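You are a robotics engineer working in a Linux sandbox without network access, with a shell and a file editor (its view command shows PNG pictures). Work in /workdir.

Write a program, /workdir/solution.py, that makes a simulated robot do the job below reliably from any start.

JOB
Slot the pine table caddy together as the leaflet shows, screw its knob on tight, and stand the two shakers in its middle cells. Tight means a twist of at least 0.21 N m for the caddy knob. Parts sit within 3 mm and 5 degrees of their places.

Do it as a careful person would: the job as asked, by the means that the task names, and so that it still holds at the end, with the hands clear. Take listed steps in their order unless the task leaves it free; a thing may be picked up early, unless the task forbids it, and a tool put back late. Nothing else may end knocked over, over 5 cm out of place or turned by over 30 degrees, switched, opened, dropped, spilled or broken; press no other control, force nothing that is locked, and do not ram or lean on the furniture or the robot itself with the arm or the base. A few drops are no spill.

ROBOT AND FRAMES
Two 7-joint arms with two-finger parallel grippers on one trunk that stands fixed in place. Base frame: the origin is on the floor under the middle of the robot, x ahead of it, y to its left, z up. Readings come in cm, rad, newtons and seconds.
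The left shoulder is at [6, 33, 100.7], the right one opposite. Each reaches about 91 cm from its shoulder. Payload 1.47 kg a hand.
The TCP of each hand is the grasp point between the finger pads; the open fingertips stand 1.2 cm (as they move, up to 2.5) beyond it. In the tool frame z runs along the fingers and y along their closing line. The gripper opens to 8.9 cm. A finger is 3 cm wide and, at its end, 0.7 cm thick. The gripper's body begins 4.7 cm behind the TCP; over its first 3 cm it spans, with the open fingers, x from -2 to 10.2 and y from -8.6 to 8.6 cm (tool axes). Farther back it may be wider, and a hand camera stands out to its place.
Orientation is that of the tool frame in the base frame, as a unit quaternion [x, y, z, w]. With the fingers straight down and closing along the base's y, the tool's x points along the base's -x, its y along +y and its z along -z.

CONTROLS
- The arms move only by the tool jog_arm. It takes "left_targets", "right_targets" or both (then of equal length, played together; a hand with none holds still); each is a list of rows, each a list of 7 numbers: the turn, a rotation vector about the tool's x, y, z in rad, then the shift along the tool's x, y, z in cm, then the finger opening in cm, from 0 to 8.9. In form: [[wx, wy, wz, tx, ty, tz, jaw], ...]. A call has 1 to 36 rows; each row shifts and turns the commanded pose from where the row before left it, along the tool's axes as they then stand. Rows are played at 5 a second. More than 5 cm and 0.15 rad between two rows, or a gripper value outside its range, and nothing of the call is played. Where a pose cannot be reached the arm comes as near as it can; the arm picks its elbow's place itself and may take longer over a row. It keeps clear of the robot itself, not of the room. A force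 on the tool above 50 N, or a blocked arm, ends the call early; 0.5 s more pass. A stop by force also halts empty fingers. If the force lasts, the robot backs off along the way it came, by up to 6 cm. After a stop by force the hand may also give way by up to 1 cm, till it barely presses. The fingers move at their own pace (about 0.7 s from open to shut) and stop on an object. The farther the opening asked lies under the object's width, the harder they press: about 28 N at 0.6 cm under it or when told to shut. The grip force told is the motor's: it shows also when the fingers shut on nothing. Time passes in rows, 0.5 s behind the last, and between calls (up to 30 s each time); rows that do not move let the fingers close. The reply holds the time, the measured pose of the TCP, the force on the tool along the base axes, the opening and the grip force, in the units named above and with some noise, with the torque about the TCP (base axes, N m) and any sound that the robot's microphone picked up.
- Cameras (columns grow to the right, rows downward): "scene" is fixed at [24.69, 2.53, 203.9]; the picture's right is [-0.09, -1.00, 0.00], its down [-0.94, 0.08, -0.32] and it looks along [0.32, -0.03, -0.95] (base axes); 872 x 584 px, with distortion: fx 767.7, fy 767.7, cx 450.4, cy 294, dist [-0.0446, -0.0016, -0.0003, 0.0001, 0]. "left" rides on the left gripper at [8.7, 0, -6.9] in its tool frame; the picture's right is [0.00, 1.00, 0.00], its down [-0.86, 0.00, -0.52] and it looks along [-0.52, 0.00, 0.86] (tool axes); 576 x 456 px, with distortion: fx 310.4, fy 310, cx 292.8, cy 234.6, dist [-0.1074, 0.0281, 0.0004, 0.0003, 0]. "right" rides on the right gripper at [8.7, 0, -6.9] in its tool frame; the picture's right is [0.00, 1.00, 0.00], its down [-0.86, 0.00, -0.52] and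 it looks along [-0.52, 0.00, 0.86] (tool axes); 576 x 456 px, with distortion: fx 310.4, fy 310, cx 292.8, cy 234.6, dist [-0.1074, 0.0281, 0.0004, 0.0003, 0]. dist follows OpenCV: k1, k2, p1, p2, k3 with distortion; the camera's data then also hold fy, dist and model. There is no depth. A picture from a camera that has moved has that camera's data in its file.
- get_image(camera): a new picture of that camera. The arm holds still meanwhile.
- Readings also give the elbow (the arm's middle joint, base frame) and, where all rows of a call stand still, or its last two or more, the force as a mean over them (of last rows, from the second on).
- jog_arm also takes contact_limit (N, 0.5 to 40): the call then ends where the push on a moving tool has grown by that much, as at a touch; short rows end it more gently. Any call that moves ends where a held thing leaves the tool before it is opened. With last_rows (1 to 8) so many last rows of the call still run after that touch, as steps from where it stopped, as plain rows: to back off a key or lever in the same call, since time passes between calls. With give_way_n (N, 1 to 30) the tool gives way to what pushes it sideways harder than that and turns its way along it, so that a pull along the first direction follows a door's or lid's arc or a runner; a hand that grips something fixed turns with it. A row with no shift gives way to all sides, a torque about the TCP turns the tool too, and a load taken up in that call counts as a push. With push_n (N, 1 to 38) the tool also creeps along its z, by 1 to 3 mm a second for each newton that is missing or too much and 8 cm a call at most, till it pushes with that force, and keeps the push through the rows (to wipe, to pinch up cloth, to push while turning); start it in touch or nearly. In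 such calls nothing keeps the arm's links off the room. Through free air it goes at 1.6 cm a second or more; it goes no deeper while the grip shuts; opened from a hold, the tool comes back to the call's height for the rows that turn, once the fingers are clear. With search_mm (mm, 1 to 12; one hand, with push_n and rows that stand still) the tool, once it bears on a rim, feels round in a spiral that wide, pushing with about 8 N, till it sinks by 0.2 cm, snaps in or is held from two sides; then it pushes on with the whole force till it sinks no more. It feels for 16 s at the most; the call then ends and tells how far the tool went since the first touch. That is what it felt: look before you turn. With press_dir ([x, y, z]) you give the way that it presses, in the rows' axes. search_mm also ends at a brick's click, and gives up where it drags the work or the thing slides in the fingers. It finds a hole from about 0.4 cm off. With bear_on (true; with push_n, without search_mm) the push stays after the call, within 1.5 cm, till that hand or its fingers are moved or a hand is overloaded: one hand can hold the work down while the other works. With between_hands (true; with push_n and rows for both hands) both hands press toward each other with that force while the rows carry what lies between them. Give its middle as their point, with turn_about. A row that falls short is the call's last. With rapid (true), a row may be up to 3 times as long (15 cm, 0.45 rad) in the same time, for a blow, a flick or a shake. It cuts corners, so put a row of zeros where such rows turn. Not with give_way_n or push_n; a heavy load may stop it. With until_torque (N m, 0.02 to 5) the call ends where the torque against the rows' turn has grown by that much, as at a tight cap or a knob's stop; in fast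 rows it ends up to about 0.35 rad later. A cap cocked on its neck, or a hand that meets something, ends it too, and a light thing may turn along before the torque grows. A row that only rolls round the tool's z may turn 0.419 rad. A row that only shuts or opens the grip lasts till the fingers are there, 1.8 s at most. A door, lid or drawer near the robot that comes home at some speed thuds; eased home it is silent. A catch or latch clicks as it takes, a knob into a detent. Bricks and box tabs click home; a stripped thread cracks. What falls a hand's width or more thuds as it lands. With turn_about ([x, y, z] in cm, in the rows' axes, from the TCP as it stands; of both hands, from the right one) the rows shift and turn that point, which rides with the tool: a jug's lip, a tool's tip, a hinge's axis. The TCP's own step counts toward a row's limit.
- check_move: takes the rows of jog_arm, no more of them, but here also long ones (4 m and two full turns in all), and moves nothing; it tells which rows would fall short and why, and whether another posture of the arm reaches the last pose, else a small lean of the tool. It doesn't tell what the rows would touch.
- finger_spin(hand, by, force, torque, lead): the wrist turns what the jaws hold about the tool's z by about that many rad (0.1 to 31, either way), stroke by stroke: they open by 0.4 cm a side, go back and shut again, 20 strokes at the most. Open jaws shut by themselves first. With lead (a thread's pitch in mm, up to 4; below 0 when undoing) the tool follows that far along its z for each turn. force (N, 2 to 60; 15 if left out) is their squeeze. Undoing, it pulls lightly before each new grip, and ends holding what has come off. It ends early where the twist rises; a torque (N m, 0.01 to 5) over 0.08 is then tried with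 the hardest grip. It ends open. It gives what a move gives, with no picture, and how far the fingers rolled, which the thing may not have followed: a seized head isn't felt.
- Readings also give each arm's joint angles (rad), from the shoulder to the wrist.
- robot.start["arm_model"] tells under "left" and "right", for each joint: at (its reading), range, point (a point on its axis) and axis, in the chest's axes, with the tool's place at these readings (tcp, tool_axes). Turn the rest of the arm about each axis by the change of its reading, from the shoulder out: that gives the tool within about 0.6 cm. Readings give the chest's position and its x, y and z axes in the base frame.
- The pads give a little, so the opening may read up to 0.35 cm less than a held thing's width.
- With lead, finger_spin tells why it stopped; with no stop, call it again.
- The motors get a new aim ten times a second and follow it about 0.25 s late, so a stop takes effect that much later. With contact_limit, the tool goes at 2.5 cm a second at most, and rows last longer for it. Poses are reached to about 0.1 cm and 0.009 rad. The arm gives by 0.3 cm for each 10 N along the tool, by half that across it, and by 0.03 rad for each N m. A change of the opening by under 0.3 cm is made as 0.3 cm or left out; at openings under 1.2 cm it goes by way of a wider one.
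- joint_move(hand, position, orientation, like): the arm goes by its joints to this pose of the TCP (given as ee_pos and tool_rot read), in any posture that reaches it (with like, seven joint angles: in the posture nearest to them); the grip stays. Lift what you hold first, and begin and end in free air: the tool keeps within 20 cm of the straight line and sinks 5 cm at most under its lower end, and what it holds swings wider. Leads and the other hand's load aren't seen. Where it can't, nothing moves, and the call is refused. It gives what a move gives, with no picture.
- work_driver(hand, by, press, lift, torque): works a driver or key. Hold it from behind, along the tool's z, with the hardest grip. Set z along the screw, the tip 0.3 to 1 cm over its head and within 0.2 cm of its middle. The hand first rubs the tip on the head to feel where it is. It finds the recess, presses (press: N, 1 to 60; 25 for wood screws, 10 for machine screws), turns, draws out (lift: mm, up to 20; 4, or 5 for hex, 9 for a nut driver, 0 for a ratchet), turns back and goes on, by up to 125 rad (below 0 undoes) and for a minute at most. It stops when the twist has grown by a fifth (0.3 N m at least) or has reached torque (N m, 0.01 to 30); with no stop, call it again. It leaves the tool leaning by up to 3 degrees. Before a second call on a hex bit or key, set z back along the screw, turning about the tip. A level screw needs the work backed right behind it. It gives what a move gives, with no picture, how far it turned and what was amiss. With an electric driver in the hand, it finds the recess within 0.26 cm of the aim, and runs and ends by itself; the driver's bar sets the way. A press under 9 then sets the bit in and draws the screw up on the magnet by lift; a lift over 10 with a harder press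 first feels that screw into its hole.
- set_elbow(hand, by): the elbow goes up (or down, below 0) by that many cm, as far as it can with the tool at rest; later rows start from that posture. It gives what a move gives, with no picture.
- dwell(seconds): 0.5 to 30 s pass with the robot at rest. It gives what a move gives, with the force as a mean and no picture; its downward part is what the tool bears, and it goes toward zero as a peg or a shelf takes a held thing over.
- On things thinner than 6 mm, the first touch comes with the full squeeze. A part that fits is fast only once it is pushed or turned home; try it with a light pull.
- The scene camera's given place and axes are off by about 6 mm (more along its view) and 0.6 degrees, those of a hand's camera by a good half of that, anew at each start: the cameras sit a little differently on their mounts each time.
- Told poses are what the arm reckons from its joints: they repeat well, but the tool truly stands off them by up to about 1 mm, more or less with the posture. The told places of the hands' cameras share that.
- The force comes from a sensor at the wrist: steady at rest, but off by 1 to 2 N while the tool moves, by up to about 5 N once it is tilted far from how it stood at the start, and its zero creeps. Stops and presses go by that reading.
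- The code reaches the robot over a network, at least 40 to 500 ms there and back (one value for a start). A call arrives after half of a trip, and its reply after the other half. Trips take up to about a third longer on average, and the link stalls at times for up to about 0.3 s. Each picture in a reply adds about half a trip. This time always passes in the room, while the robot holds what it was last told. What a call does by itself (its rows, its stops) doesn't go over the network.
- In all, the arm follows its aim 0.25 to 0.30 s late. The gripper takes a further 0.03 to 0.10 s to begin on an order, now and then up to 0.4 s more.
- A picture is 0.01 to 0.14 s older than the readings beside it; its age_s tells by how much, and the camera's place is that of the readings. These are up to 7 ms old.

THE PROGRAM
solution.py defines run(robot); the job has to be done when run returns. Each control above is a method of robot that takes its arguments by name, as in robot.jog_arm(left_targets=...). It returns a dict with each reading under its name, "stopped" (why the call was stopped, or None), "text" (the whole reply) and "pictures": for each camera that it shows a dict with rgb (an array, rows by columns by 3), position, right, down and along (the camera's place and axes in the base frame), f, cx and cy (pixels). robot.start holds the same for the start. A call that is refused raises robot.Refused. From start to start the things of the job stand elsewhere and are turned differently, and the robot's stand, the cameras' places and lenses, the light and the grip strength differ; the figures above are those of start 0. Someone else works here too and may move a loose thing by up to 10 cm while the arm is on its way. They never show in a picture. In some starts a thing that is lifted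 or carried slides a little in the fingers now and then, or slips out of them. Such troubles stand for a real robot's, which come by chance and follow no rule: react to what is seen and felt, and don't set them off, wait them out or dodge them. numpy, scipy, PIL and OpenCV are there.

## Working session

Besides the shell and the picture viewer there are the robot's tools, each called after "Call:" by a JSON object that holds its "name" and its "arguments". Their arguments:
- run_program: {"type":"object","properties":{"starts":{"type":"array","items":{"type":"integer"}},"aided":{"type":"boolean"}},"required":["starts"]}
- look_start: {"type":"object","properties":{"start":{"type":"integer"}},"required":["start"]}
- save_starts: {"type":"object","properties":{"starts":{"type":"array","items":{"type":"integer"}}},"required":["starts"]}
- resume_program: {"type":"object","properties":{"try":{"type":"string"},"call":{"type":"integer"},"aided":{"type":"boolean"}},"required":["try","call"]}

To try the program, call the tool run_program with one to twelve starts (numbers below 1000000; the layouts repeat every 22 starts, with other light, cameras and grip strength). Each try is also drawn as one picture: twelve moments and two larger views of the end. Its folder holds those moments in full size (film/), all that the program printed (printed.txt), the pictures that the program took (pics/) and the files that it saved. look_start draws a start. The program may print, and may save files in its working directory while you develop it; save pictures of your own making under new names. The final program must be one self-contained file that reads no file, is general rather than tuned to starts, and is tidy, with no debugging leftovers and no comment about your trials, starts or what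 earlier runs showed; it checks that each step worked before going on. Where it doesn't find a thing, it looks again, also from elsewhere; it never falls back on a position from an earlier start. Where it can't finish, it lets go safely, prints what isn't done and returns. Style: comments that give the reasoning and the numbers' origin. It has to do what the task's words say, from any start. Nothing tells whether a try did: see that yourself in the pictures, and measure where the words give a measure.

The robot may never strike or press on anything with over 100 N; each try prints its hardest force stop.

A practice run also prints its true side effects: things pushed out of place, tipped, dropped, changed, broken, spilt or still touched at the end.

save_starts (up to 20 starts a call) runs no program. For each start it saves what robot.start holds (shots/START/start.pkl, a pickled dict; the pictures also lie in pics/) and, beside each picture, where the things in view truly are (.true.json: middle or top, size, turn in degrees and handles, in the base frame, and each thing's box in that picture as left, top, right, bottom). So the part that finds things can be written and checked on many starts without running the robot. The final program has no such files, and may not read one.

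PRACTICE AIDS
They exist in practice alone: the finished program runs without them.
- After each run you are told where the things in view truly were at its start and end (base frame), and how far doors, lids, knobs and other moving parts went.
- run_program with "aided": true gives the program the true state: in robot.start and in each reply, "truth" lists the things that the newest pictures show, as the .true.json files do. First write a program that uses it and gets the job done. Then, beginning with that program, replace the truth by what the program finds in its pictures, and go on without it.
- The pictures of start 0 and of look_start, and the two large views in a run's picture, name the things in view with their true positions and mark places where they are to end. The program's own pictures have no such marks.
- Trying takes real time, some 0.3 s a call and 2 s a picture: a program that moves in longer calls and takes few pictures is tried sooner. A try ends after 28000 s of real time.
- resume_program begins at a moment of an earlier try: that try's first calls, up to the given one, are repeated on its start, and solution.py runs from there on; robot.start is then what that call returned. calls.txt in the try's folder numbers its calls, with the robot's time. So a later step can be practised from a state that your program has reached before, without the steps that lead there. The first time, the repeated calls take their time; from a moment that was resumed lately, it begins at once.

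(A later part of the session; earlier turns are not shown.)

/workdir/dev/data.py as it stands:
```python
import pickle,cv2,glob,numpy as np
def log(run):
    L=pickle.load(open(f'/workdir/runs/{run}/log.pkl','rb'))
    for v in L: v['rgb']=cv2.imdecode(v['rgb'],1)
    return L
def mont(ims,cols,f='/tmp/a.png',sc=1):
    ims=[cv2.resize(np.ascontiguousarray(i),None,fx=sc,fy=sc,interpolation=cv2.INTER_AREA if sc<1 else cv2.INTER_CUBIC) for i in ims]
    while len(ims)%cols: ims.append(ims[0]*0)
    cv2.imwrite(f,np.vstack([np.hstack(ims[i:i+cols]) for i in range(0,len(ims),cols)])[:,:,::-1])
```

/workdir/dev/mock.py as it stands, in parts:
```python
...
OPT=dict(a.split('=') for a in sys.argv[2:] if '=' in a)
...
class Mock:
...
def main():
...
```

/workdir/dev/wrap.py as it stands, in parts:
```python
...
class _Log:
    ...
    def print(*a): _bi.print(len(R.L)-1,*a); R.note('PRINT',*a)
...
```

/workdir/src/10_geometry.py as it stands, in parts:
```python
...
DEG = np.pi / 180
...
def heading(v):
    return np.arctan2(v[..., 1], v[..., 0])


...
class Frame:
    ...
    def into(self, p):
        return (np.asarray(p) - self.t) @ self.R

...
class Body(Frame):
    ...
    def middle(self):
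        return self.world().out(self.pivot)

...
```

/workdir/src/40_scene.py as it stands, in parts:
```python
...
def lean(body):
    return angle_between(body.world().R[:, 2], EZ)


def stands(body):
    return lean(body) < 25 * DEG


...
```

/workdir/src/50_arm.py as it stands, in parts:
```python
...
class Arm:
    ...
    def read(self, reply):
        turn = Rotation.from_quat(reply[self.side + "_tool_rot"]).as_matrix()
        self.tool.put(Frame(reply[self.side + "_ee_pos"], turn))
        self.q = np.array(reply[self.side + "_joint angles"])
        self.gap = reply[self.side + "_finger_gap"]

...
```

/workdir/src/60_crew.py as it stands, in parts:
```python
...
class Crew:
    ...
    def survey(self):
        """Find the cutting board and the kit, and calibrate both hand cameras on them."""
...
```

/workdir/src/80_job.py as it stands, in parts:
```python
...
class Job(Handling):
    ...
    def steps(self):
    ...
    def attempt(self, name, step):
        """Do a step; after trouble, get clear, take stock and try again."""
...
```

```bash
cd /workdir; cat dev/mock.py; cat dev/replay.py; cat dev/tr.sh
```

```text
"""offline mock: python dev/mock.py START [slip=N] [move=name] [slide=N] [pics=1] [upto=k] [v=1]"""
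import sys,glob,json,pickle,time,os
os.environ['OMP_NUM_THREADS']=os.environ['OPENBLAS_NUM_THREADS']='1'
for f in sorted(glob.glob('/workdir/src/[1-9]*.py')): exec(compile(open(f).read(),f,'exec'))
cv2.setNumThreads(1); np.set_printoptions(precision=2,suppress=True,linewidth=170)
OPT=dict(a.split('=') for a in sys.argv[2:] if '=' in a)
COL={'caddy floor':(205,133,66),'side rail':(200,140,75),'cross board':(215,183,128),'middle rail':(140,76,40),'cutting board':(150,186,158),'long rack':(200,200,200),'short rack':(200,200,200),'hand':(35,35,38)}
def convex(shape,name):
    if isinstance(shape,Prism): return [(n,o,shape.low,shape.high,COL[name]) for n,o in shape.solids]
    out=[]; c=np.array(circle(1,n=20))
    for h0,h1,r0,r1 in zip(shape.h,shape.h[1:],shape.r,shape.r[1:]):
        if h1-h0<.05: continue
        k=(r1-r0)/(h1-h0); n=np.c_[c,np.full(20,-k)]; o=np.full(20,r0-k*h0); s=norm(n,axis=1); r=max(r0,r1,.4*(name=='middle rail'))
        if name=='middle rail': n,o,s,h1=np.c_[c,np.zeros(20)],np.full(20,.4),np.ones(20),h1+.005
        col={'knob':(200,150,35) if h1<2 else (130,70,42),'salt shaker':(235,235,235) if h1<8.1 else (150,150,152),'pepper shaker':(45,45,42) if h1<8.1 else (150,150,152),'middle rail':(40,25,15)}.get(name,(170,170,170))
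        out.append((np.vstack([n/s[:,None],EZ,-EZ]),np.r_[o/s,h1,-h0],vec(-r,-r,h0),vec(r,r,h1),col))
    return out
def inside(b,p):
    p=b.world().into(p); return np.any([((p@n.T-o)<0).all(1) for s in b.shapes for n,o,*_ in convex(s,b.name)],0)
class Refused(Exception): pass
class Mock:
    Refused=Refused
    def __init__(s,n):
        s.start=pickle.load(open(f'/workdir/shots/{n%22}/start.pkl','rb')); s.rng=rng=np.random.default_rng(n); T={}
        for f in glob.glob(f'/workdir/shots/{n%22}/pics/*.true.json')+glob.glob(f'/workdir/shots/{n%22+22}/pics/*scene.true.json'):
            for t in json.load(open(f))['things']: T.setdefault(t['name'],t)
        W=s.W=Scene(); m=T['middle rail']; R=spin(wrap(m['yaw']*DEG,np.pi)); W.mat.put(Frame(np.r_[m['centre'][:2],74.7]-R@vec(0,32,0),R))
        W.long_rack.put(W.mat@Frame((0,26,0))); W.short_rack.put(W.mat@Frame((5.5,-25.2,0)))
        t=T['caddy floor']; W.floor.put(Frame((*t['centre'][:2],74.7),spin(t['yaw']*DEG)))
        W.known=[W.mat,W.floor,W.long_rack,W.short_rack,*W.boards]
        for b,nm in ((W.knob,'caddy knob'),(W.shakers[0],'salt shaker'),(W.shakers[1],'pepper shaker')):
            t=T[nm]; c=np.array(t['centre'])
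            if t['tilt']<5: b.put(Frame(c-EZ*4.8))
            else:
                y=t['yaw']*DEG
                if t['tilt']>95 and (W.support(c+spin(y)@EX*3)>W.support(c-spin(y)@EX*3)): y+=np.pi
                elif t['tilt']<95 and (n//22+n)%2: y+=np.pi
                b.put(Frame(c*[1,1,0],spin(y))@lying(b,74.7)); W.lay(b)
            W.known.append(b)
        s.A={h:Arm(s,h) for h in ('left','right')}; s.t=0; s.calls=0; s.lifts=0; s.turned=0; s.warned={}; s.npic=0; s.slip=None
        for a in s.A.values():
            a.cmd=a.tool.world(); a.fix=a.forward(a.q)[0].inverse()@a.tool; a.err=Frame(rng.normal(0,.3,3),rot(rng.normal(0,.005,3))); a.bias=rng.normal(0,.03,3); a.B=rng.normal(0,.04,(3,7)); a.true=Frame(a.tool.t,a.tool.R); a.body=None
        p=s.start['pictures']['left']; s.K={k:p[k] for k in ('f','fy','cx','cy','dist')}
        u,v=np.meshgrid(np.arange(576.),np.arange(456.)); K=np.array([[p['f'],0,p['cx']],[0,p['fy'],p['cy']],[0,0,1]])
        xy=cv2.undistortPoints(np.stack([u,v],-1).reshape(-1,1,2),K,np.array(p['dist'])).reshape(456,576,2); s.rays=np.dstack([xy,u*0+1]).astype('f4')
        s.cam=Frame((8.67,0,-6.99),np.array([EY,(-.856,0,-.5169),(-.5169,0,.856)]).T); s.cache={}
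    def warn(s,k,m):
        if s.calls>s.warned.get(k,-9)+1: print('   !! call',s.calls,k,m)
        s.warned[k]=s.calls
    def reply(s,stopped=None):
        s.calls+=1; s.t+=.8; d={'stopped':stopped,'time':s.t,'text':''}
        for h,a in s.A.items(): d.update({h+'_ee_pos':a.tool.t.tolist(),h+'_tool_rot':Rotation.from_matrix(a.tool.R).as_quat().tolist(),h+'_joint angles':a.q.tolist(),h+'_finger_gap':a.gap,h+'_wrist_force':[0,0,0],h+'_torque':[0,0,0]})
        return d
    def ik(s,a,pose,it=6):
        q=a.q.copy()
        for i in range(it):
            now,J=a.forward(q); now=now@a.fix; e=np.r_[pose.t-now.t,30*rotvec(pose.R@now.R.T)]; J[3:]*=30
            if norm(e)<.01: break
            P=J.T@np.linalg.inv(J@J.T+.5*np.eye(6)); d=P@e
            q=np.clip(q+d*min(1,.3/max(abs(d).max(),1e-9)),*a.limits); q[3]=max(q[3],.45)
        s.setq(a,q)
    def setq(s,a,q): a.q=q; a.tool.put(a.forward(q)[0]@a.fix); a.true.put(a.tool.moved(a.bias+a.B@np.sin(q)))
    def seats(s,b):
        F=FLOOR_THICK; P={'side rail':[((0,y,F-1),0) for y in (-6.8,6.8)],'cross board':[((x,0,F),np.pi/2) for x in CROSS_AT],'middle rail':[((0,0,F),0)],'knob':[((0,0,9.2-min(s.turned,37.7)/62.8),0)],'caddy floor':[]}.get(b.name,[((0,y,F),0) for y in (-3.55,3.55)])
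        for t,y in P:
            seat=s.W.floor.world()@Frame(t,spin(y)); w=b.world(); e=(w.t-seat.t); L=0 if is_turned(b) else b.high[0]
            if w.R[:,0]@seat.R[:,0]<0: seat=seat@Frame(R=spin(np.pi))
            lat=max(abs(seat.into(w.out((x,0,0)))-(x,0,0))[:2].max() for x in (-L,L))
            if lat<(.8 if 'shaker' in b.name else .17) and lean(b)<6*DEG: return seat,lat,e[2]
    def contact(s,a):
        W=s.W; fam=W.family(a.body) if a.body else []
        hb=a.true.carry(hand_balls(round(a.gap,1)))
        for b in W.besides(fam+[getattr(a,'fixed',None)]):
            d=(b.distance(hb[:,:3])-hb[:,3]).min()
            if d<-.1: return f'{a.side} hand in {b.name} {d:.2f}'
        if (hb[:,2]-hb[:,3]).min()<73.5: return 'hand in table'
        if a.body:
            st=s.seats(a.body)
            if st: return 'seated' if st[2]<0 else None
            lb=a.body.world().carry(a.body.balls)
            if is_turned(a.body) and stands(a.body): lb=a.body.world().carry(np.vstack([a.body.balls[2:],np.c_[circle(1,n=8),np.zeros((8,2))]]))
            for b in W.besides(fam):
                d=(b.distance(lb[:,:3])-lb[:,3]).min()
                if d<(-.25 if 'rack' in b.name else -.03): return f'{a.body.name} in {b.name} {d:.2f}'
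            if (lb[:,2]-lb[:,3]).min()<73.47: return 'load in table'
    def fall(s,b,slip=False):
        W=s.W; st=s.seats(b); w=b.world()
        if st and st[2]<(1.5 if not slip else .5):
            if not(b is W.knob and s.turned): print('   seated',b.name,'lateral %.2f high %.2f lean %.1f'%(st[1],st[2],lean(b)/DEG))
            b.put(Frame(np.r_[w.t[:2],st[0].t[2]]) if 'shaker' in b.name else st[0],W.floor); return
        if is_turned(b) and (slip or not stands(b)):
            b.put(Frame(np.r_[b.middle()[:2],0],spin(heading(w.R[:,2]) if not slip else s.rng.uniform(0,7)))@lying(b,74.7))
            while slip and W.clearance(b.carry(b.balls),[b,W.mat])<.3: b.t[:2]+=s.rng.normal(0,1.5,2); b.t[0]=np.clip(b.t[0],57,80)
            W.lay(b); return
        if slip and b is not W.floor:
            c=b.middle()
            for k in range(3000):
                R=spin(heading(w.R[:,0])+s.rng.normal(0,.1+k/300))@rot(EX*np.pi/2*s.rng.choice([-1,1])); p=np.r_[c[:2]+s.rng.normal(0,1+k/60,2),74.7+b.high[1]]; b.put(Frame(p-R@b.pivot,R))
                if W.clearance(b.carry(b.balls),[b,W.mat])>.5 and W.support(p)>74 and W.clearance(np.r_[p,1][None],[b,W.mat])>1: break
            print('   fell to',b.middle()); return
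        z=W.support(w.t); print('   set down',b.name,w.t,'drop %.2f lean %.1f'%(w.t[2]-z,lean(b)/DEG)); b.put(Frame(np.r_[w.t[:2],z],swing(w.R[:,2],EZ)@w.R))
    def fingers(s,a,jaw):
        if a.body or getattr(a,'fixed',None):
            if jaw>a.gap:
                b,a.body,a.fixed,a.gap=a.body,None,None,jaw; o=s.A['left' if a.side=='right' else 'right']
                if b and getattr(o,'fixed',None) is b: o.body,o.fixed=b,None; b.put(b.world(),o.true)
                elif b: s.fall(b)
            return
        if jaw<a.gap:
            ys=np.arange(-a.gap/2,a.gap/2,.02); tip=fingertip(max(jaw,2) if jaw else 2)
            for b in s.W.known[1:]:
                if norm(b.middle()-a.true.t)>16: continue
                P=np.array([(x,y,tip-z) for x in (-1.3,0,1.3) for z in (.1,.6,1.2,2) for y in ys]) if not 'rack' in b.name else np.zeros((1,3))+99
                for dx in ((0,) if b is not s.W.floor else (0,.3,-.3,.6,-.6)):
                    y=P[inside(b,a.true.out(P+(dx,0,0))),1]
                    if len(y): break
                if len(y) and np.ptp(y)>jaw:
                    if np.ptp(y)>6.5 and jaw==0:
                        tip=fingertip(np.ptp(y)); 
                    a.gap=np.ptp(y); mid=(y.max()+y.min())/2
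                    if abs(mid)>.25: print('   grasp off centre',b.name,round(mid,2))
                    if b.parent is s.W.floor and (not is_turned(b) or b is s.W.knob) or any(o.body is b for o in s.A.values()): a.fixed=b; return
                    b.put(b.world(),a.true); b.t[1]-=mid; a.body=b; s.lifts+=1; a.z0=a.true.t[2]; a.way=0
                    if str(s.lifts) in OPT.get('slip','').split(','): s.slip=float(OPT.get('after',12))
                    if str(s.lifts) in OPT.get('slide','').split(','): a.slide=True
                    return
        a.gap=jaw
    def jog_arm(s,left_targets=None,right_targets=None,contact_limit=None,until_torque=None,push_n=None):
        a=s.A['left' if left_targets else 'right']; o=s.A['right' if left_targets else 'left']; rows=left_targets or right_targets; stop=None
        if not 1<=len(rows)<=36: raise Refused('rows')
        for r in rows:
            roll=abs(r[0])+abs(r[1])<1e-9
            if norm(r[:3])>(.419 if roll else .15) or norm(r[3:6])>5 or not 0<=r[6]<=8.9: raise Refused(f'row {np.array(r)}')
        for r in rows:
            r=np.array(r); s.fingers(a,r[6]); s.t+=.2; n=int(norm(r[3:6])/(.05 if contact_limit else 1.5))+1; c0=a.cmd; c1=c0@Frame(r[3:6],rot(r[:3]))
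            if getattr(a,'fixed',None) is s.W.knob and r[2]:
                s.turned+=r[2]; s.W.knob.t[2]=9.2-min(s.turned,37.7)/62.8; s.torque=max(0,s.turned-37.7)*.24
                if until_torque and s.torque>until_torque: s.turned+=r[2]*.5; stop='the torque grew by the amount asked'
            for k in range(1,n+1 if np.any(r[:6]) else 0):
                a.cmd=c0.toward(c1,k/n); s.ik(a,a.cmd); c=s.contact(a)
                if a.body: a.way+=norm(r[3:6])/n
                if a.body and getattr(a,'slide',0) and a.way>10:
                    a.slide=False; a.body.put(a.true@Frame((.3,0,.3),rot(EY*7*DEG))@a.true.inverse()@a.body.world(),a.true); print('   SLIDE',a.body.name)
                if a.body and s.slip and a.way>s.slip:
                    b,a.body,a.gap,s.slip=a.body,None,0,None; print('   SLIP',b.name); s.fall(b,True); stop='the held thing left the tool'; break
                if c and contact_limit: stop='the force on the tool changed by as much as was asked'; OPT.get('v') and print('   touch',c); break
                if c and not(c=='seated' or a.body and a.way<1): s.warn('HIT',c)
                d=between(a.balls(),o.balls())
                if d<.5: s.warn('ARMS',d)
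                for b in s.W.known:
                    if b.name==OPT.get('move','').replace('_',' ') and norm(b.middle()-a.true.t)<15:
                        OPT['move']=''; t=b.t.copy()
                        for _ in range(99):
                            b.t=t+spin(s.rng.uniform(0,7))@EX*s.rng.uniform(4,10)
                            if s.W.clearance(b.carry(b.balls),s.W.family(b)+[s.W.mat])>.5 and s.W.support(b.middle())==s.W.support(b.middle()-b.t+t): break
                        print('   MOVED',b.name,b.t-t)
            if stop: a.cmd=a.tool.world(); break
        if not a.at(a.cmd): s.warn('SHORT',(a.side,a.tool.apart(a.cmd),a.q)); a.cmd=a.tool.world(); stop='fell short'
        return s.reply(stop)
    def joint_move(s,hand,position,orientation,like=None):
        a=s.A[hand]; a.cmd=Frame(position,Rotation.from_quat(orientation).as_matrix())
        if like is None: raise Refused('no like')
        q0=a.q.copy(); p0=a.tool.t.copy()
        for u in np.linspace(0,1,15):
            s.setq(a,q0+u*(like-q0)); c=s.contact(a); c and s.warn('HIT jm',c); d=between(*[x.swept([x.tool]) for x in s.A.values()]); d<.5 and s.warn('ARMS jm',d)
            v=a.tool.t-p0; w=unit(a.cmd.t-p0); dev=norm(v-w*np.clip(v@w,0,norm(a.cmd.t-p0)))
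            if dev>20 or a.tool.t[2]<min(p0[2],a.cmd.t[2])-5: s.warn('JM path',(dev,a.tool.t))
        s.jm=getattr(s,'jm',0)+1
        s.setq(a,np.array(like)); s.ik(a,a.cmd,20); s.t+=3; OPT.get('v') and print('   joint_move',hand); return s.reply()
    def dwell(s,seconds): s.t+=seconds; return s.reply()
    def get_image(s,camera):
        a=s.A[camera]; C=a.true@s.cam@a.err; told=a.tool@s.cam
        pic=dict(s.K,position=told.t,right=told.R[:,0],down=told.R[:,1],along=told.R[:,2],rgb=np.zeros((456,576,3))); V=View.__new__(View); V.focal=vec(s.K['f'],s.K['fy']); V.centre=vec(s.K['cx'],s.K['cy']); V.dist=s.K['dist']; V.camera=lambda:C
        img=np.zeros((456,576,3),'f4')+(170,131,82); Z=np.full((456,576),1e9,'f4'); light=unit(vec(-.35,.5,1))
        for b in s.W.known+[Body('hand',hand_shapes(round(x.gap,1)),x.true.t,x.true.R) for x in s.A.values()]:
            w=b.world(); eye=w.into(C.t); M=(w.R.T@C.R).astype('f4')
            for sh in b.shapes:
                if id(sh) not in s.cache: s.cache[id(sh),b.name]=s.cache.get((id(sh),b.name)) or convex(sh,b.name)
                for n,o,lo,hi,col in s.cache[id(sh),b.name]:
                    P=w.out(np.array(list(itertools.product(*[np.linspace(x,y,4) for x,y in zip(lo,hi)])))); P=P[C.into(P)[:,2]>.3]
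                    if not len(P): continue
                    uv=V.project(P); (u0,v0),(u1,v1)=np.clip(uv.min(0)-4,0,(576,456)).astype(int),np.clip(uv.max(0)+5,0,(576,456)).astype(int)
                    if u1<=u0 or v1<=v0: continue
                    ray=s.rays[v0:v1,u0:u1]; room=o-n@eye; enter=np.zeros(ray.shape[:2],'f4'); leave=enter+1e8; k=np.zeros(enter.shape,'u1')
                    for j,(nn,rm) in enumerate(zip((n@M).astype('f4'),room.astype('f4'))):
                        rate=ray@nn+1e-9; t=rm/rate; up=(rate<0)&(t>enter); enter[up]=t[up]; k[up]=j; np.minimum(leave,t,out=leave,where=rate>0)
                    hit=(enter<leave)&(enter>0)&(enter<Z[v0:v1,u0:u1]); c=(.6+.4*(n@w.R.T@light))[k[hit]][:,None]*col
                    if b is s.W.floor and sh is b.shapes[0]:
                        p=np.abs(eye+(ray[hit]@M.T)*enter[hit][:,None]); c[(abs(p[:,0]-6.8)<1.525)&(abs(p[:,1]-6.8)<.475)]=(45,28,15)
                    Z[v0:v1,u0:u1][hit]=enter[hit]; img[v0:v1,u0:u1][hit]=c
        pic['rgb']=np.clip(cv2.GaussianBlur(img,(0,0),.7)+s.rng.standard_normal(img.shape,'f4')*2,0,255).astype('u1'); s.npic+=1
        if OPT.get('pics'): os.makedirs('/tmp/mp',exist_ok=True); cv2.imwrite('/tmp/mp/%03d_%s.png'%(s.calls,camera),pic['rgb'][...,::-1])
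        s.reply(); s.t-=.4; return {'pictures':{camera:pic}}
def main():
    if OPT.get('sol'):
        G={}; exec(compile(open('/workdir/solution.py').read(),'solution.py','exec'),G); os.chdir('/tmp'); return G['run'](Mock(int(sys.argv[1])))
    n=int(sys.argv[1]); M=Mock(n); t0=time.time(); job=Job(M)
    if OPT.get('v'):
        tr=job.travel
        def travel(arm,goal,jaw=None): print('   travel',M.calls,arm.side,goal.t,'twist %.0f tilt %.0f'%(arm.twist(goal)/DEG,angle_between(goal.R[:,2],-EZ)/DEG),arm.held and arm.held.name); tr(arm,goal,jaw)
        job.travel=travel
    for k,(name,step) in enumerate(job.steps()[:int(OPT.get('upto',99))]):
        ok=job.attempt(name,step); print(n,name,'OK' if ok else 'FAILED','t %.0f calls %d pics %d cpu %.0f'%(M.t,M.calls,M.npic,time.time()-t0),job.site.world().t if k==1 and ok else '',flush=True)
        if not ok: break
    job.finish(); print(n,'END torque %.2f'%getattr(M,'torque',0),'t %.0f jm %d'%(M.t,M.jm),'in caddy',len(M.W.family(M.W.floor))-1,[M.W.floor.into(b.world().t) for b in M.W.shakers])
if __name__=='__main__': main()
"""exec this; job,R=replay('016_start0',upto) runs the *current or logged* program on logged replies till call `upto` is asked for"""
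import sys,glob,pickle,os,time
os.environ['OMP_NUM_THREADS']=os.environ['OPENBLAS_NUM_THREADS']='1'
sys.path.insert(0,'/workdir/dev')
from data import mont
class Stop(BaseException): pass
class Rep:
    class Refused(Exception): pass
    def __init__(s,run,upto):
        s.L=pickle.load(open(glob.glob(f'/workdir/runs/{run}/log.pkl')[0],'rb')); s.n=0; s.upto=upto; s.start=s.un(s.L[0][2]); s.truth={}
    def un(s,d):
        import cv2
        d=dict(d); d['pictures']={k:dict(p,rgb=cv2.imdecode(p['rgb'],1)) for k,p in d['pictures'].items()}; return d
    def __getattr__(s,name):
        def call(**k):
            if s.n+1>=min(s.upto,len(s.L)) or s.L[s.n+1][0]!=name:
                f=sys._getframe(); s.stack={}
                while f: s.stack.setdefault(f.f_code.co_name,dict(f.f_locals)); f=f.f_back
                print('stop at',s.n+1,name); raise Stop
            s.n+=1; r=s.L[s.n][2]
            if isinstance(r,str): raise s.Refused(r)
            if name=='get_image': s.seen=r.get('truth')
            return s.un(r)
        return call
def load(run=None):
    if run: exec(compile(open(f'/workdir/runs/{run}/solution.py').read().split('# ---- DEV')[0],'sol','exec'),globals())
    else:
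        for f in sorted(glob.glob('/workdir/src/[1-9]*.py')): exec(compile(open(f).read(),f,'exec'),globals())
    np.set_printoptions(precision=2,suppress=True,linewidth=170); cv2.setNumThreads(1)
def replay(run,upto,hook=None):
    R=Rep(run,upto); job=Job(R)
    if hook: hook(job,R)
    try:
        for st in job.steps():
            if not job.attempt(*st): break
    except Stop: pass
    return job,R
def overlay(V,bodies,others=(),sc=1.5):
    im=cv2.resize(V.rgb.astype('u1'),None,fx=sc,fy=sc,interpolation=cv2.INTER_CUBIC)
    e=Edges(V,bodies,others,4); a=e.agreement()
    for (u,v),x in zip(e.uv,a): cv2.circle(im,(int(((u+.5)*sc-.5)*16),int(((v+.5)*sc-.5)*16)),14,(0,0,255) if x>.4 else (255,0,255),-1,cv2.LINE_AA,4)
    return im
def true(R,name,near=None,n=None):
    n=n or R.n
    while n>0:
        r=R.L[n][2]
        if R.L[n][0]=='get_image':
            ts=r.get('truth') or []; ts=ts if isinstance(ts,list) else sum([v if isinstance(v,list) else v.get('things',[]) for v in ts.values()],[])
            ts=[t for t in ts if name in t['name']]
            if ts: return min(ts,key=lambda t:0 if near is None else norm(np.array(t['centre'])-near))
        n-=1
#!/bin/bash
# dev/tr.sh RUN from to
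awk -v a=$2 -v b=$3 '$1>=a && $1<=b' /workdir/runs/$1*/trace.txt | grep -v ' pic ' | sed -E 's/ [a-z_>]*>([a-z_]+>[a-z_]+>[a-z_]+) / \1 /; s/ jog//; s/>go>move//; s/the force on the tool changed.*/F/; s/\{.contact_limit.: ([0-9]+)\}/c\1/; s/ Tz [-0-9.]+//; s/([0-9]\.[0-9])[0-9]/\1/g' | cut -c1-190
```

```bash
cd /workdir; for n in 1 3 4 5 7 10; do echo "=== $n"; cat /tmp/mock/a_$n.txt | cut -c1-180 | tail -30; done
```

```text
=== 1
1 find the parts OK t 46 calls 22 pics 10 cpu 18 
   set down caddy floor [62.08  6.11 74.67] drop -0.03 lean 0.0
1 lay the caddy floor ready OK t 96 calls 51 pics 16 cpu 23 [62.15  6.11 74.75]
   seated side rail lateral 0.01 high -0.01 lean 0.0
1 slot in side rail 1 OK t 127 calls 70 pics 23 cpu 27 
   seated side rail lateral 0.02 high -0.02 lean 0.1
1 slot in side rail 2 OK t 166 calls 92 pics 30 cpu 30 
   seated cross board lateral 0.04 high -0.00 lean 0.2
1 slot in cross board 1 OK t 205 calls 112 pics 37 cpu 33 
   seated cross board lateral 0.00 high -0.03 lean 0.0
1 slot in cross board 2 OK t 237 calls 132 pics 44 cpu 37 
   seated cross board lateral 0.01 high -0.03 lean 0.0
1 slot in cross board 3 OK t 269 calls 152 pics 51 cpu 41 
   seated cross board lateral 0.01 high -0.01 lean 0.1
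1 slot in cross board 4 OK t 300 calls 172 pics 58 cpu 44 
   seated middle rail lateral 0.02 high -0.01 lean 0.3
1 slot in the middle rail OK t 338 calls 191 pics 65 cpu 48 
   seated knob lateral 0.04 high -0.01 lean 0.1
1 put the knob on the post OK t 378 calls 212 pics 72 cpu 52 
   !! call 213 SHORT ('right', (np.float64(9.314373107549427), np.float64(0.7975954787578337)), array([ 1.46,  0.2 , -0.72,  2.45,  3.05,  0.6 , -3.05]))
screw the knob tight: the right hand didn't arrive: fell short
   !! call 216 SHORT ('right', (np.float64(0.0011863201536174246), np.float64(0.03767351660802878)), array([ 0.54, -0.15,  0.21,  2.3 ,  3.01,  0.14, -3.05]))
1 screw the knob tight OK t 511 calls 278 pics 78 cpu 56 
   seated salt shaker lateral 0.02 high -0.02 lean 0.2
1 stand shaker 1 in its cell OK t 547 calls 299 pics 85 cpu 62 
   set down pepper shaker [ 58.92 -14.92  74.63] drop -0.07 lean 0.2
   seated pepper shaker lateral 0.01 high -0.02 lean 0.0
1 stand shaker 2 in its cell OK t 612 calls 337 pics 97 cpu 73 
1 END torque 0.32 t 619 jm 6 in caddy 10 [array([ 0.02, -3.54,  1.4 ]), array([-0.01,  3.56,  1.4 ])]
=== 3
3 find the parts OK t 46 calls 22 pics 10 cpu 12 
   set down salt shaker [73.45 40.09 73.45] drop -0.05 lean 0.4
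   set down caddy floor [61.73  4.14 74.64] drop -0.06 lean 0.1
3 lay the caddy floor ready OK t 102 calls 51 pics 16 cpu 16 [61.78  4.03 74.67]
   seated side rail lateral 0.01 high -0.01 lean 0.1
3 slot in side rail 1 OK t 136 calls 71 pics 23 cpu 18 
   seated side rail lateral 0.00 high -0.02 lean 0.1
3 slot in side rail 2 OK t 176 calls 93 pics 30 cpu 21 
   seated cross board lateral 0.01 high -0.03 lean 0.0
3 slot in cross board 1 OK t 214 calls 113 pics 37 cpu 23 
   seated cross board lateral 0.01 high -0.02 lean 0.1
3 slot in cross board 2 OK t 246 calls 133 pics 44 cpu 26 
   seated cross board lateral 0.01 high -0.03 lean 0.1
3 slot in cross board 3 OK t 276 calls 152 pics 51 cpu 31 
   seated cross board lateral 0.01 high -0.03 lean 0.0
3 slot in cross board 4 OK t 306 calls 171 pics 58 cpu 34 
   seated middle rail lateral 0.02 high -0.03 lean 0.1
3 slot in the middle rail OK t 343 calls 190 pics 65 cpu 38 
put the knob on the post: there is no free way for the left hand
put the knob on the post: there is no free way for the left hand
put the knob on the post: there is no free way for the left hand
put the knob on the post: there is no free way for the left hand
put the knob on the post: there is no free way for the left hand
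3 put the knob on the post FAILED t 358 calls 197 pics 66 cpu 48 
3 END torque 0.00 t 373 jm 3 in caddy 7 [array([-35.95,  11.73,  -1.2 ]), array([39.64, -5.73, -0.  ])]
=== 4
find the parts: the pepper shaker is nowhere to be seen
find the parts: the pepper shaker is nowhere to be seen
find the parts: the pepper shaker is nowhere to be seen
find the parts: the pepper shaker is nowhere to be seen
find the parts: the pepper shaker is nowhere to be seen
4 find the parts FAILED t 350 calls 190 pics 90 cpu 132 
4 END torque 0.00 t 355 jm 10 in caddy 0 [array([ 10.7, -14.1,   0. ]), array([ 34.1, -13.9,   0. ])]
=== 5
   set down pepper shaker [58.99 -9.61 74.65] drop -0.05 lean 0.4
   set down caddy floor [60.98 10.95 74.63] drop -0.07 lean 0.0
5 lay the caddy floor ready OK t 130 calls 67 pics 19 cpu 28 [61.08 11.   74.68]
   seated side rail lateral 0.01 high -0.01 lean 0.1
5 slot in side rail 1 OK t 164 calls 87 pics 26 cpu 31 
   seated side rail lateral 0.03 high -0.02 lean 0.1
5 slot in side rail 2 OK t 202 calls 108 pics 33 cpu 34 
   seated cross board lateral 0.05 high -0.01 lean 0.3
5 slot in cross board 1 OK t 240 calls 128 pics 40 cpu 38 
   seated cross board lateral 0.01 high -0.03 lean 0.1
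5 slot in cross board 2 OK t 271 calls 148 pics 47 cpu 42 
   seated cross board lateral 0.02 high -0.02 lean 0.1
5 slot in cross board 3 OK t 303 calls 168 pics 54 cpu 47 
   seated cross board lateral 0.04 high -0.05 lean 0.4
5 slot in cross board 4 OK t 333 calls 188 pics 61 cpu 50 
   seated middle rail lateral 0.02 high -0.01 lean 0.0
5 slot in the middle rail OK t 375 calls 209 pics 68 cpu 54 
   seated knob lateral 0.02 high -0.04 lean 0.1
5 put the knob on the post OK t 415 calls 229 pics 75 cpu 58 
5 screw the knob tight OK t 543 calls 296 pics 79 cpu 60 
   seated pepper shaker lateral 0.02 high -0.04 lean 0.2
5 stand shaker 1 in its cell OK t 585 calls 318 pics 86 cpu 65 
   seated salt shaker lateral 0.05 high -0.01 lean 0.1
stand shaker 2 in its cell: the salt shaker sits 0.5 cm off its place
stand shaker 2 in its cell: the salt shaker couldn't be taken
stand shaker 2 in its cell: the salt shaker couldn't be taken
stand shaker 2 in its cell: the salt shaker couldn't be taken
stand shaker 2 in its cell: the salt shaker couldn't be taken
5 stand shaker 2 in its cell FAILED t 969 calls 546 pics 185 cpu 123 
5 END torque 0.31 t 974 jm 8 in caddy 10 [array([ 0.01, -3.6 ,  1.4 ]), array([-0.02,  3.53,  1.4 ])]
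=== 7
  File "/workdir/src/80_job.py", line 272, in attempt
    step()
    ~~~~^^
  File "/workdir/src/80_job.py", line 141, in place_shaker
    self.bring(body, [Goal(p, 7.2, 0) for p in turns(seat, 36)], arms, aside=0.45)
    ~~~~~~~~~~^^^^^^^^^^^^^^^^^^^^^^^^^^^^^^^^^^^^^^^^^^^^^^^^^^^^^^^^^^^^^^^^^^^^
  File "/workdir/src/80_job.py", line 125, in bring
    self.put_aside(body, arms)
    ~~~~~~~~~~~~~~^^^^^^^^^^^^
  File "/workdir/src/80_job.py", line 73, in put_aside
    if not self.set_down(body, lambda: self.spots(body, arms or self.arms)):
           ~~~~~~~~~~~~~^^^^^^^^^^^^^^^^^^^^^^^^^^^^^^^^^^^^^^^^^^^^^^^^^^^
  File "/workdir/src/70_handling.py", line 201, in set_down
    arm = self.take(body, goals)
  File "/workdir/src/70_handling.py", line 134, in take
    self.take_stock(body if body.parent is None else None)
    ~~~~~~~~~~~~~~~^^^^^^^^^^^^^^^^^^^^^^^^^^^^^^^^^^^^^^^
  File "/workdir/src/60_crew.py", line 235, in take_stock
    self.locate(body, views)
    ~~~~~~~~~~~^^^^^^^^^^^^^
  File "/workdir/src/60_crew.py", line 213, in locate
    score = self.scene.find(body, [Plan(view) for view in views]) if views else 0
            ~~~~~~~~~~~~~~~^^^^^^^^^^^^^^^^^^^^^^^^^^^^^^^^^^^^^^
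  File "/workdir/src/40_scene.py", line 203, in find
    hits = [hit for plan in plans for hit in plan.search(marks, yaws, 25)]
                                             ~~~~~~~~~~~^^^^^^^^^^^^^^^^^
  File "/workdir/src/30_vision.py", line 320, in search
    total += np.float32(weight / 255) * self.map(round(point[2] * 2) / 2, what)[
    ^^^^^
KeyboardInterrupt
=== 10
10 find the parts OK t 46 calls 22 pics 10 cpu 18 
   set down salt shaker [68.71 54.99 73.43] drop -0.07 lean 0.3
   set down caddy floor [61.4  12.76 74.66] drop -0.04 lean 0.0
10 lay the caddy floor ready OK t 132 calls 66 pics 19 cpu 27 [61.43 12.8  74.69]
   seated side rail lateral 0.01 high -0.02 lean 0.1
10 slot in side rail 1 OK t 164 calls 85 pics 26 cpu 30 
   seated side rail lateral 0.01 high -0.01 lean 0.1
10 slot in side rail 2 OK t 203 calls 106 pics 33 cpu 33 
slot in cross board 1: the cross board is out of reach
slot in cross board 1: the cross board is out of reach
slot in cross board 1: the cross board is out of reach
slot in cross board 1: the cross board is out of reach
slot in cross board 1: the cross board is out of reach
10 slot in cross board 1 FAILED t 218 calls 118 pics 41 cpu 37 
10 END torque 0.00 t 223 jm 3 in caddy 2 [array([-42.46,   5.83,  -1.2 ]), array([23.07, -2.69,  0.  ])]
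```

```bash
cd /workdir; cat > dev/dbg.py <<'E'
"""exec with N set: job,M=upto(N,k) runs the mock through k steps (cached by pickle is not possible; rerun)"""
import sys
src=open('/workdir/dev/mock.py').read().replace("if __name__=='__main__': main()","")
exec(compile(src,'mock','exec'),globals())
def upto(n,k,**o):
    OPT.update(o); M=Mock(n); job=Job(M)
    for name,step in job.steps()[:k]:
        if not job.attempt(name,step): print('FAILED',name); break
    return job,M
E
cat > /tmp/d4.py <<'E'
exec(open('/workdir/dev/dbg.py').read())
for n in range(22):
    M=Mock(n); W=M.W
    print(n,'mat',W.mat.t[:2],'floor',W.mat.into(W.floor.t)[:2],'%.0f'%(heading(W.floor.R[:,0])/DEG),*[(b.name[:4],W.mat.into(b.middle())[:2].round(0).tolist(),'up' if stands(b) else 'ly') for b in (W.knob,*W.shakers)])
E
python /tmp/d4.py; cat /tmp/mock/a_7.txt | head -40 | cut -c1-150
```

```text
0 mat [69.64  4.4 ] floor [3.82 2.36] -21 ('knob', [-17.0, 11.0], 'ly') ('salt', [-11.0, -16.0], 'up') ('pepp', [1.0, -42.0], 'up')
1 mat [69.5  1.6] floor [2.4 2.2] 85 ('knob', [-19.0, -12.0], 'ly') ('salt', [-6.0, -16.0], 'up') ('pepp', [-1.0, -45.0], 'ly')
2 mat [69.34  7.7 ] floor [-5.05  6.01] 172 ('knob', [-17.0, -12.0], 'ly') ('salt', [-8.0, -9.0], 'up') ('pepp', [-8.0, -22.0], 'up')
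3 mat [69.1 -0.4] floor [ 5. -0.] -90 ('knob', [-11.0, -27.0], 'ly') ('salt', [-9.0, -12.0], 'up') ('pepp', [-13.0, -35.0], 'up')
4 mat [67.7  7.2] floor [5.1 0.1] -90 ('knob', [-12.0, 5.0], 'ly') ('salt', [-9.0, -11.0], 'up') ('pepp', [-9.0, -34.0], 'up')
5 mat [68.44 12.8 ] floor [6.67 5.01] -8 ('knob', [-16.0, -43.0], 'ly') ('salt', [2.0, -9.0], 'up') ('pepp', [-13.0, -14.0], 'up')
6 mat [69.  9.] floor [ 1.5 -2.2] -9 ('knob', [-17.0, -7.0], 'ly') ('salt', [-10.0, -20.0], 'up') ('pepp', [-3.0, -39.0], 'up')
7 mat [69.8  9.3] floor [1.9 4.2] -2 ('knob', [-8.0, -34.0], 'ly') ('salt', [-11.0, -15.0], 'up') ('pepp', [-7.0, -28.0], 'up')
8 mat [69.24  0.  ] floor [ 4.96 -0.02] -91 ('knob', [-15.0, -7.0], 'ly') ('salt', [-10.0, -20.0], 'up') ('pepp', [-7.0, -41.0], 'up')
9 mat [69.3 12.8] floor [4.9 0. ] -90 ('knob', [-11.0, 13.0], 'ly') ('salt', [-10.0, -3.0], 'up') ('pepp', [-16.0, -19.0], 'up')
10 mat [68.88 14.52] floor [5.22 0.06] -92 ('knob', [-13.0, 3.0], 'ly') ('salt', [-8.0, -16.0], 'up') ('pepp', [-10.0, -25.0], 'up')
11 mat [69.2  6.4] floor [-0.9  5.2] 177 ('knob', [-13.0, -36.0], 'ly') ('salt', [-7.0, -14.0], 'up') ('pepp', [-5.0, -39.0], 'up')
12 mat [69.  9.] floor [5. 0.] -90 ('knob', [-13.0, -33.0], 'ly') ('salt', [-9.0, -10.0], 'up') ('pepp', [-3.0, -40.0], 'up')
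13 mat [68.54  9.4 ] floor [ 4.86 -0.02] -91 ('knob', [-13.0, -13.0], 'ly') ('salt', [-10.0, -4.0], 'up') ('pepp', [-10.0, -34.0], 'up')
14 mat [69.  9.] floor [-3.2  0.3] -87 ('knob', [-18.0, -28.0], 'ly') ('salt', [-10.0, -20.0], 'up') ('pepp', [-10.0, -35.0], 'up')
15 mat [69.06 -3.2 ] floor [5.14 0.01] -89 ('knob', [-14.0, -1.0], 'ly') ('salt', [-11.0, -15.0], 'up') ('pepp', [-8.0, -38.0], 'up')
16 mat [70.04  6.9 ] floor [3.34 1.15] 86 ('knob', [-14.0, 4.0], 'ly') ('salt', [-8.0, -18.0], 'up') ('pepp', [-16.0, -32.0], 'up')
17 mat [70.18  9.22] floor [4.44 5.24] -7 ('knob', [-12.0, 10.0], 'ly') ('salt', [-9.0, -9.0], 'up') ('pepp', [8.0, -42.0], 'up')
18 mat [70.18  8.12] floor [-4.71 -5.09] -1 ('knob', [-7.0, -35.0], 'ly') ('salt', [-10.0, -20.0], 'up') ('pepp', [-15.0, -29.0], 'up')
19 mat [69.  9.] floor [5. 0.] -90 ('knob', [-11.0, 14.0], 'ly') ('salt', [-9.0, -15.0], 'up') ('pepp', [-16.0, -32.0], 'up')
20 mat [69.2  8.8] floor [-3.7  0.2] -12 ('knob', [-12.0, 16.0], 'ly') ('salt', [-8.0, -20.0], 'up') ('pepp', [-16.0, -34.0], 'up')
21 mat [68.3  9.5] floor [6.1 0.4] 6 ('knob', [-15.0, -30.0], 'ly') ('salt', [-9.0, -13.0], 'up') ('pepp', [-11.0, -35.0], 'up')
7 find the parts OK t 67 calls 36 pics 17 cpu 23 
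   set down caddy floor [62.5  11.25 74.68] drop -0.02 lean 0.0
7 lay the caddy floor ready OK t 95 calls 50 pics 20 cpu 25 [62.44 11.26 74.6 ]
   seated side rail lateral 0.01 high -0.04 lean 0.2
7 slot in side rail 1 OK t 152 calls 86 pics 36 cpu 36 
   seated side rail lateral 0.01 high -0.02 lean 0.1
7 slot in side rail 2 OK t 217 calls 125 pics 52 cpu 47 
   seated cross board lateral 0.10 high -0.01 lean 0.5
7 slot in cross board 1 OK t 276 calls 161 pics 68 cpu 60 
   seated cross board lateral 0.03 high -0.02 lean 0.2
7 slot in cross board 2 OK t 308 calls 181 pics 75 cpu 63 
   seated cross board lateral 0.06 high -0.02 lean 0.4
7 slot in cross board 3 OK t 372 calls 220 pics 91 cpu 76 
   seated cross board lateral 0.04 high -0.01 lean 0.2
7 slot in cross board 4 OK t 414 calls 244 pics 100 cpu 82 
   seated middle rail lateral 0.02 high -0.02 lean 0.1
7 slot in the middle rail OK t 478 calls 282 pics 116 cpu 100 
   seated knob lateral 0.00 high -0.01 lean 0.3
7 put the knob on the post OK t 546 calls 322 pics 132 cpu 120 
7 screw the knob tight OK t 670 calls 388 pics 136 cpu 124 
stand shaker 1 in its cell: the salt shaker couldn't be taken
stand shaker 1 in its cell: the salt shaker couldn't be taken
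stand shaker 1 in its cell: the salt shaker couldn't be taken
stand shaker 1 in its cell: the salt shaker couldn't be taken
Traceback (most recent call last):
  File "/workdir/dev/mock.py", line 206, in <module>
    if __name__=='__main__': main()
                             ~~~~^^
  File "/workdir/dev/mock.py", line 203, in main
    ok=job.attempt(name,step); print(n,name,'OK' if ok else 'FAILED','t %.0f calls %d pics %d cpu %.0f'%(M.t,M.calls,M.npic,time.time()-t0),job.site.w
  File "/workdir/src/80_job.py", line 272, in attempt
    step()
    ~~~~^^
  File "/workdir/src/80_job.py", line 141, in place_shaker
    self.bring(body, [Goal(p, 7.2, 0) for p in turns(seat, 36)], arms, aside=0.45)
    ~~~~~~~~~~^^^^^^^^^^^^^^^^^^^^^^^^^^^^^^^^^^^^^^^^^^^^^^^^^^^^^^^^^^^^^^^^^^^^
  File "/workdir/src/80_job.py", line 125, in bring
    self.put_aside(body, arms)
    ~~~~~~~~~~~~~~^^^^^^^^^^^^
  File "/workdir/src/80_job.py", line 73, in put_aside
```

```bash
cd /workdir; cat > /tmp/d4.py <<'E'
exec(open('/workdir/dev/dbg.py').read())
import sys
for n in (4,7):
    M=Mock(n); job=Job(M); W=M.W; S=job.scene
    f0=S.find
    def find(body,plans,checks=()):
        r=f0(body,plans,checks); t=[b for b in W.known if b.name==body.name][0]
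        print(n,'find',body.name,'%.2f'%r,body.middle(),'lean %.0f'%(lean(body)/DEG),'true',t.middle()); return r
    S.find=find
    try: job.survey()
    except Trouble as e: print(e)
    for b in (*S.shakers,S.knob): print(b.name,b.middle(),b in S.known)
E
python /tmp/d4.py
```

```text
4 find caddy floor 0.93 [72.84  7.23 75.5 ] lean 0 true [72.8  7.3 75.4]
4 find long rack 0.76 [67.69 33.08 75.1 ] lean 0 true [67.7  33.2  74.95]
4 find short rack 0.67 [ 73.28 -18.04  75.08] lean 0 true [ 73.2  -18.    74.95]
4 find salt shaker 0.71 [ 58.97 -26.83  79.32] lean 0 true [58.7 -3.4 79.5]
4 find pepper shaker 0.00 [0.  0.  4.8] lean 0 true [ 58.9 -26.8  79.5]
4 find pepper shaker 0.00 [0.  0.  4.8] lean 0 true [ 58.9 -26.8  79.5]
4 find pepper shaker 0.00 [0.  0.  4.8] lean 0 true [ 58.9 -26.8  79.5]
4 find pepper shaker 0.00 [0.  0.  4.8] lean 0 true [ 58.9 -26.8  79.5]
4 find pepper shaker 0.00 [0.  0.  4.8] lean 0 true [ 58.9 -26.8  79.5]
the pepper shaker is nowhere to be seen
salt shaker [ 58.97 -26.83  79.32] True
pepper shaker [0.  0.  4.8] False
knob [0.  0.  3.6] False
7 find caddy floor 0.76 [72.45 13.24 75.31] lean 0 true [71.7 13.5 75.4]
7 find long rack 0.73 [70.68 35.15 74.89] lean 0 true [69.8  35.3  74.95]
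7 find short rack 0.62 [ 75.96 -16.3   74.77] lean 0 true [ 75.3  -15.9   74.95]
7 find salt shaker 0.70 [ 62.43 -18.95  79.62] lean 0 true [59.2 -5.8 79.5]
7 find pepper shaker 0.00 [0.  0.  4.8] lean 0 true [ 62.4 -18.9  79.5]
7 find pepper shaker 0.00 [0.  0.  4.8] lean 0 true [ 62.4 -18.9  79.5]
7 find pepper shaker 0.00 [0.  0.  4.8] lean 0 true [ 62.4 -18.9  79.5]
7 find pepper shaker 0.32 [59.23 -5.98 79.53] lean 0 true [ 62.4 -18.9  79.5]
7 find knob 0.73 [ 62.32 -24.91  75.93] lean 86 true [ 62.3  -24.9   76.02]
salt shaker [ 62.43 -18.95  79.62] True
pepper shaker [59.19 -5.91 79.45] True
knob [ 62.32 -24.91  75.93] True
```

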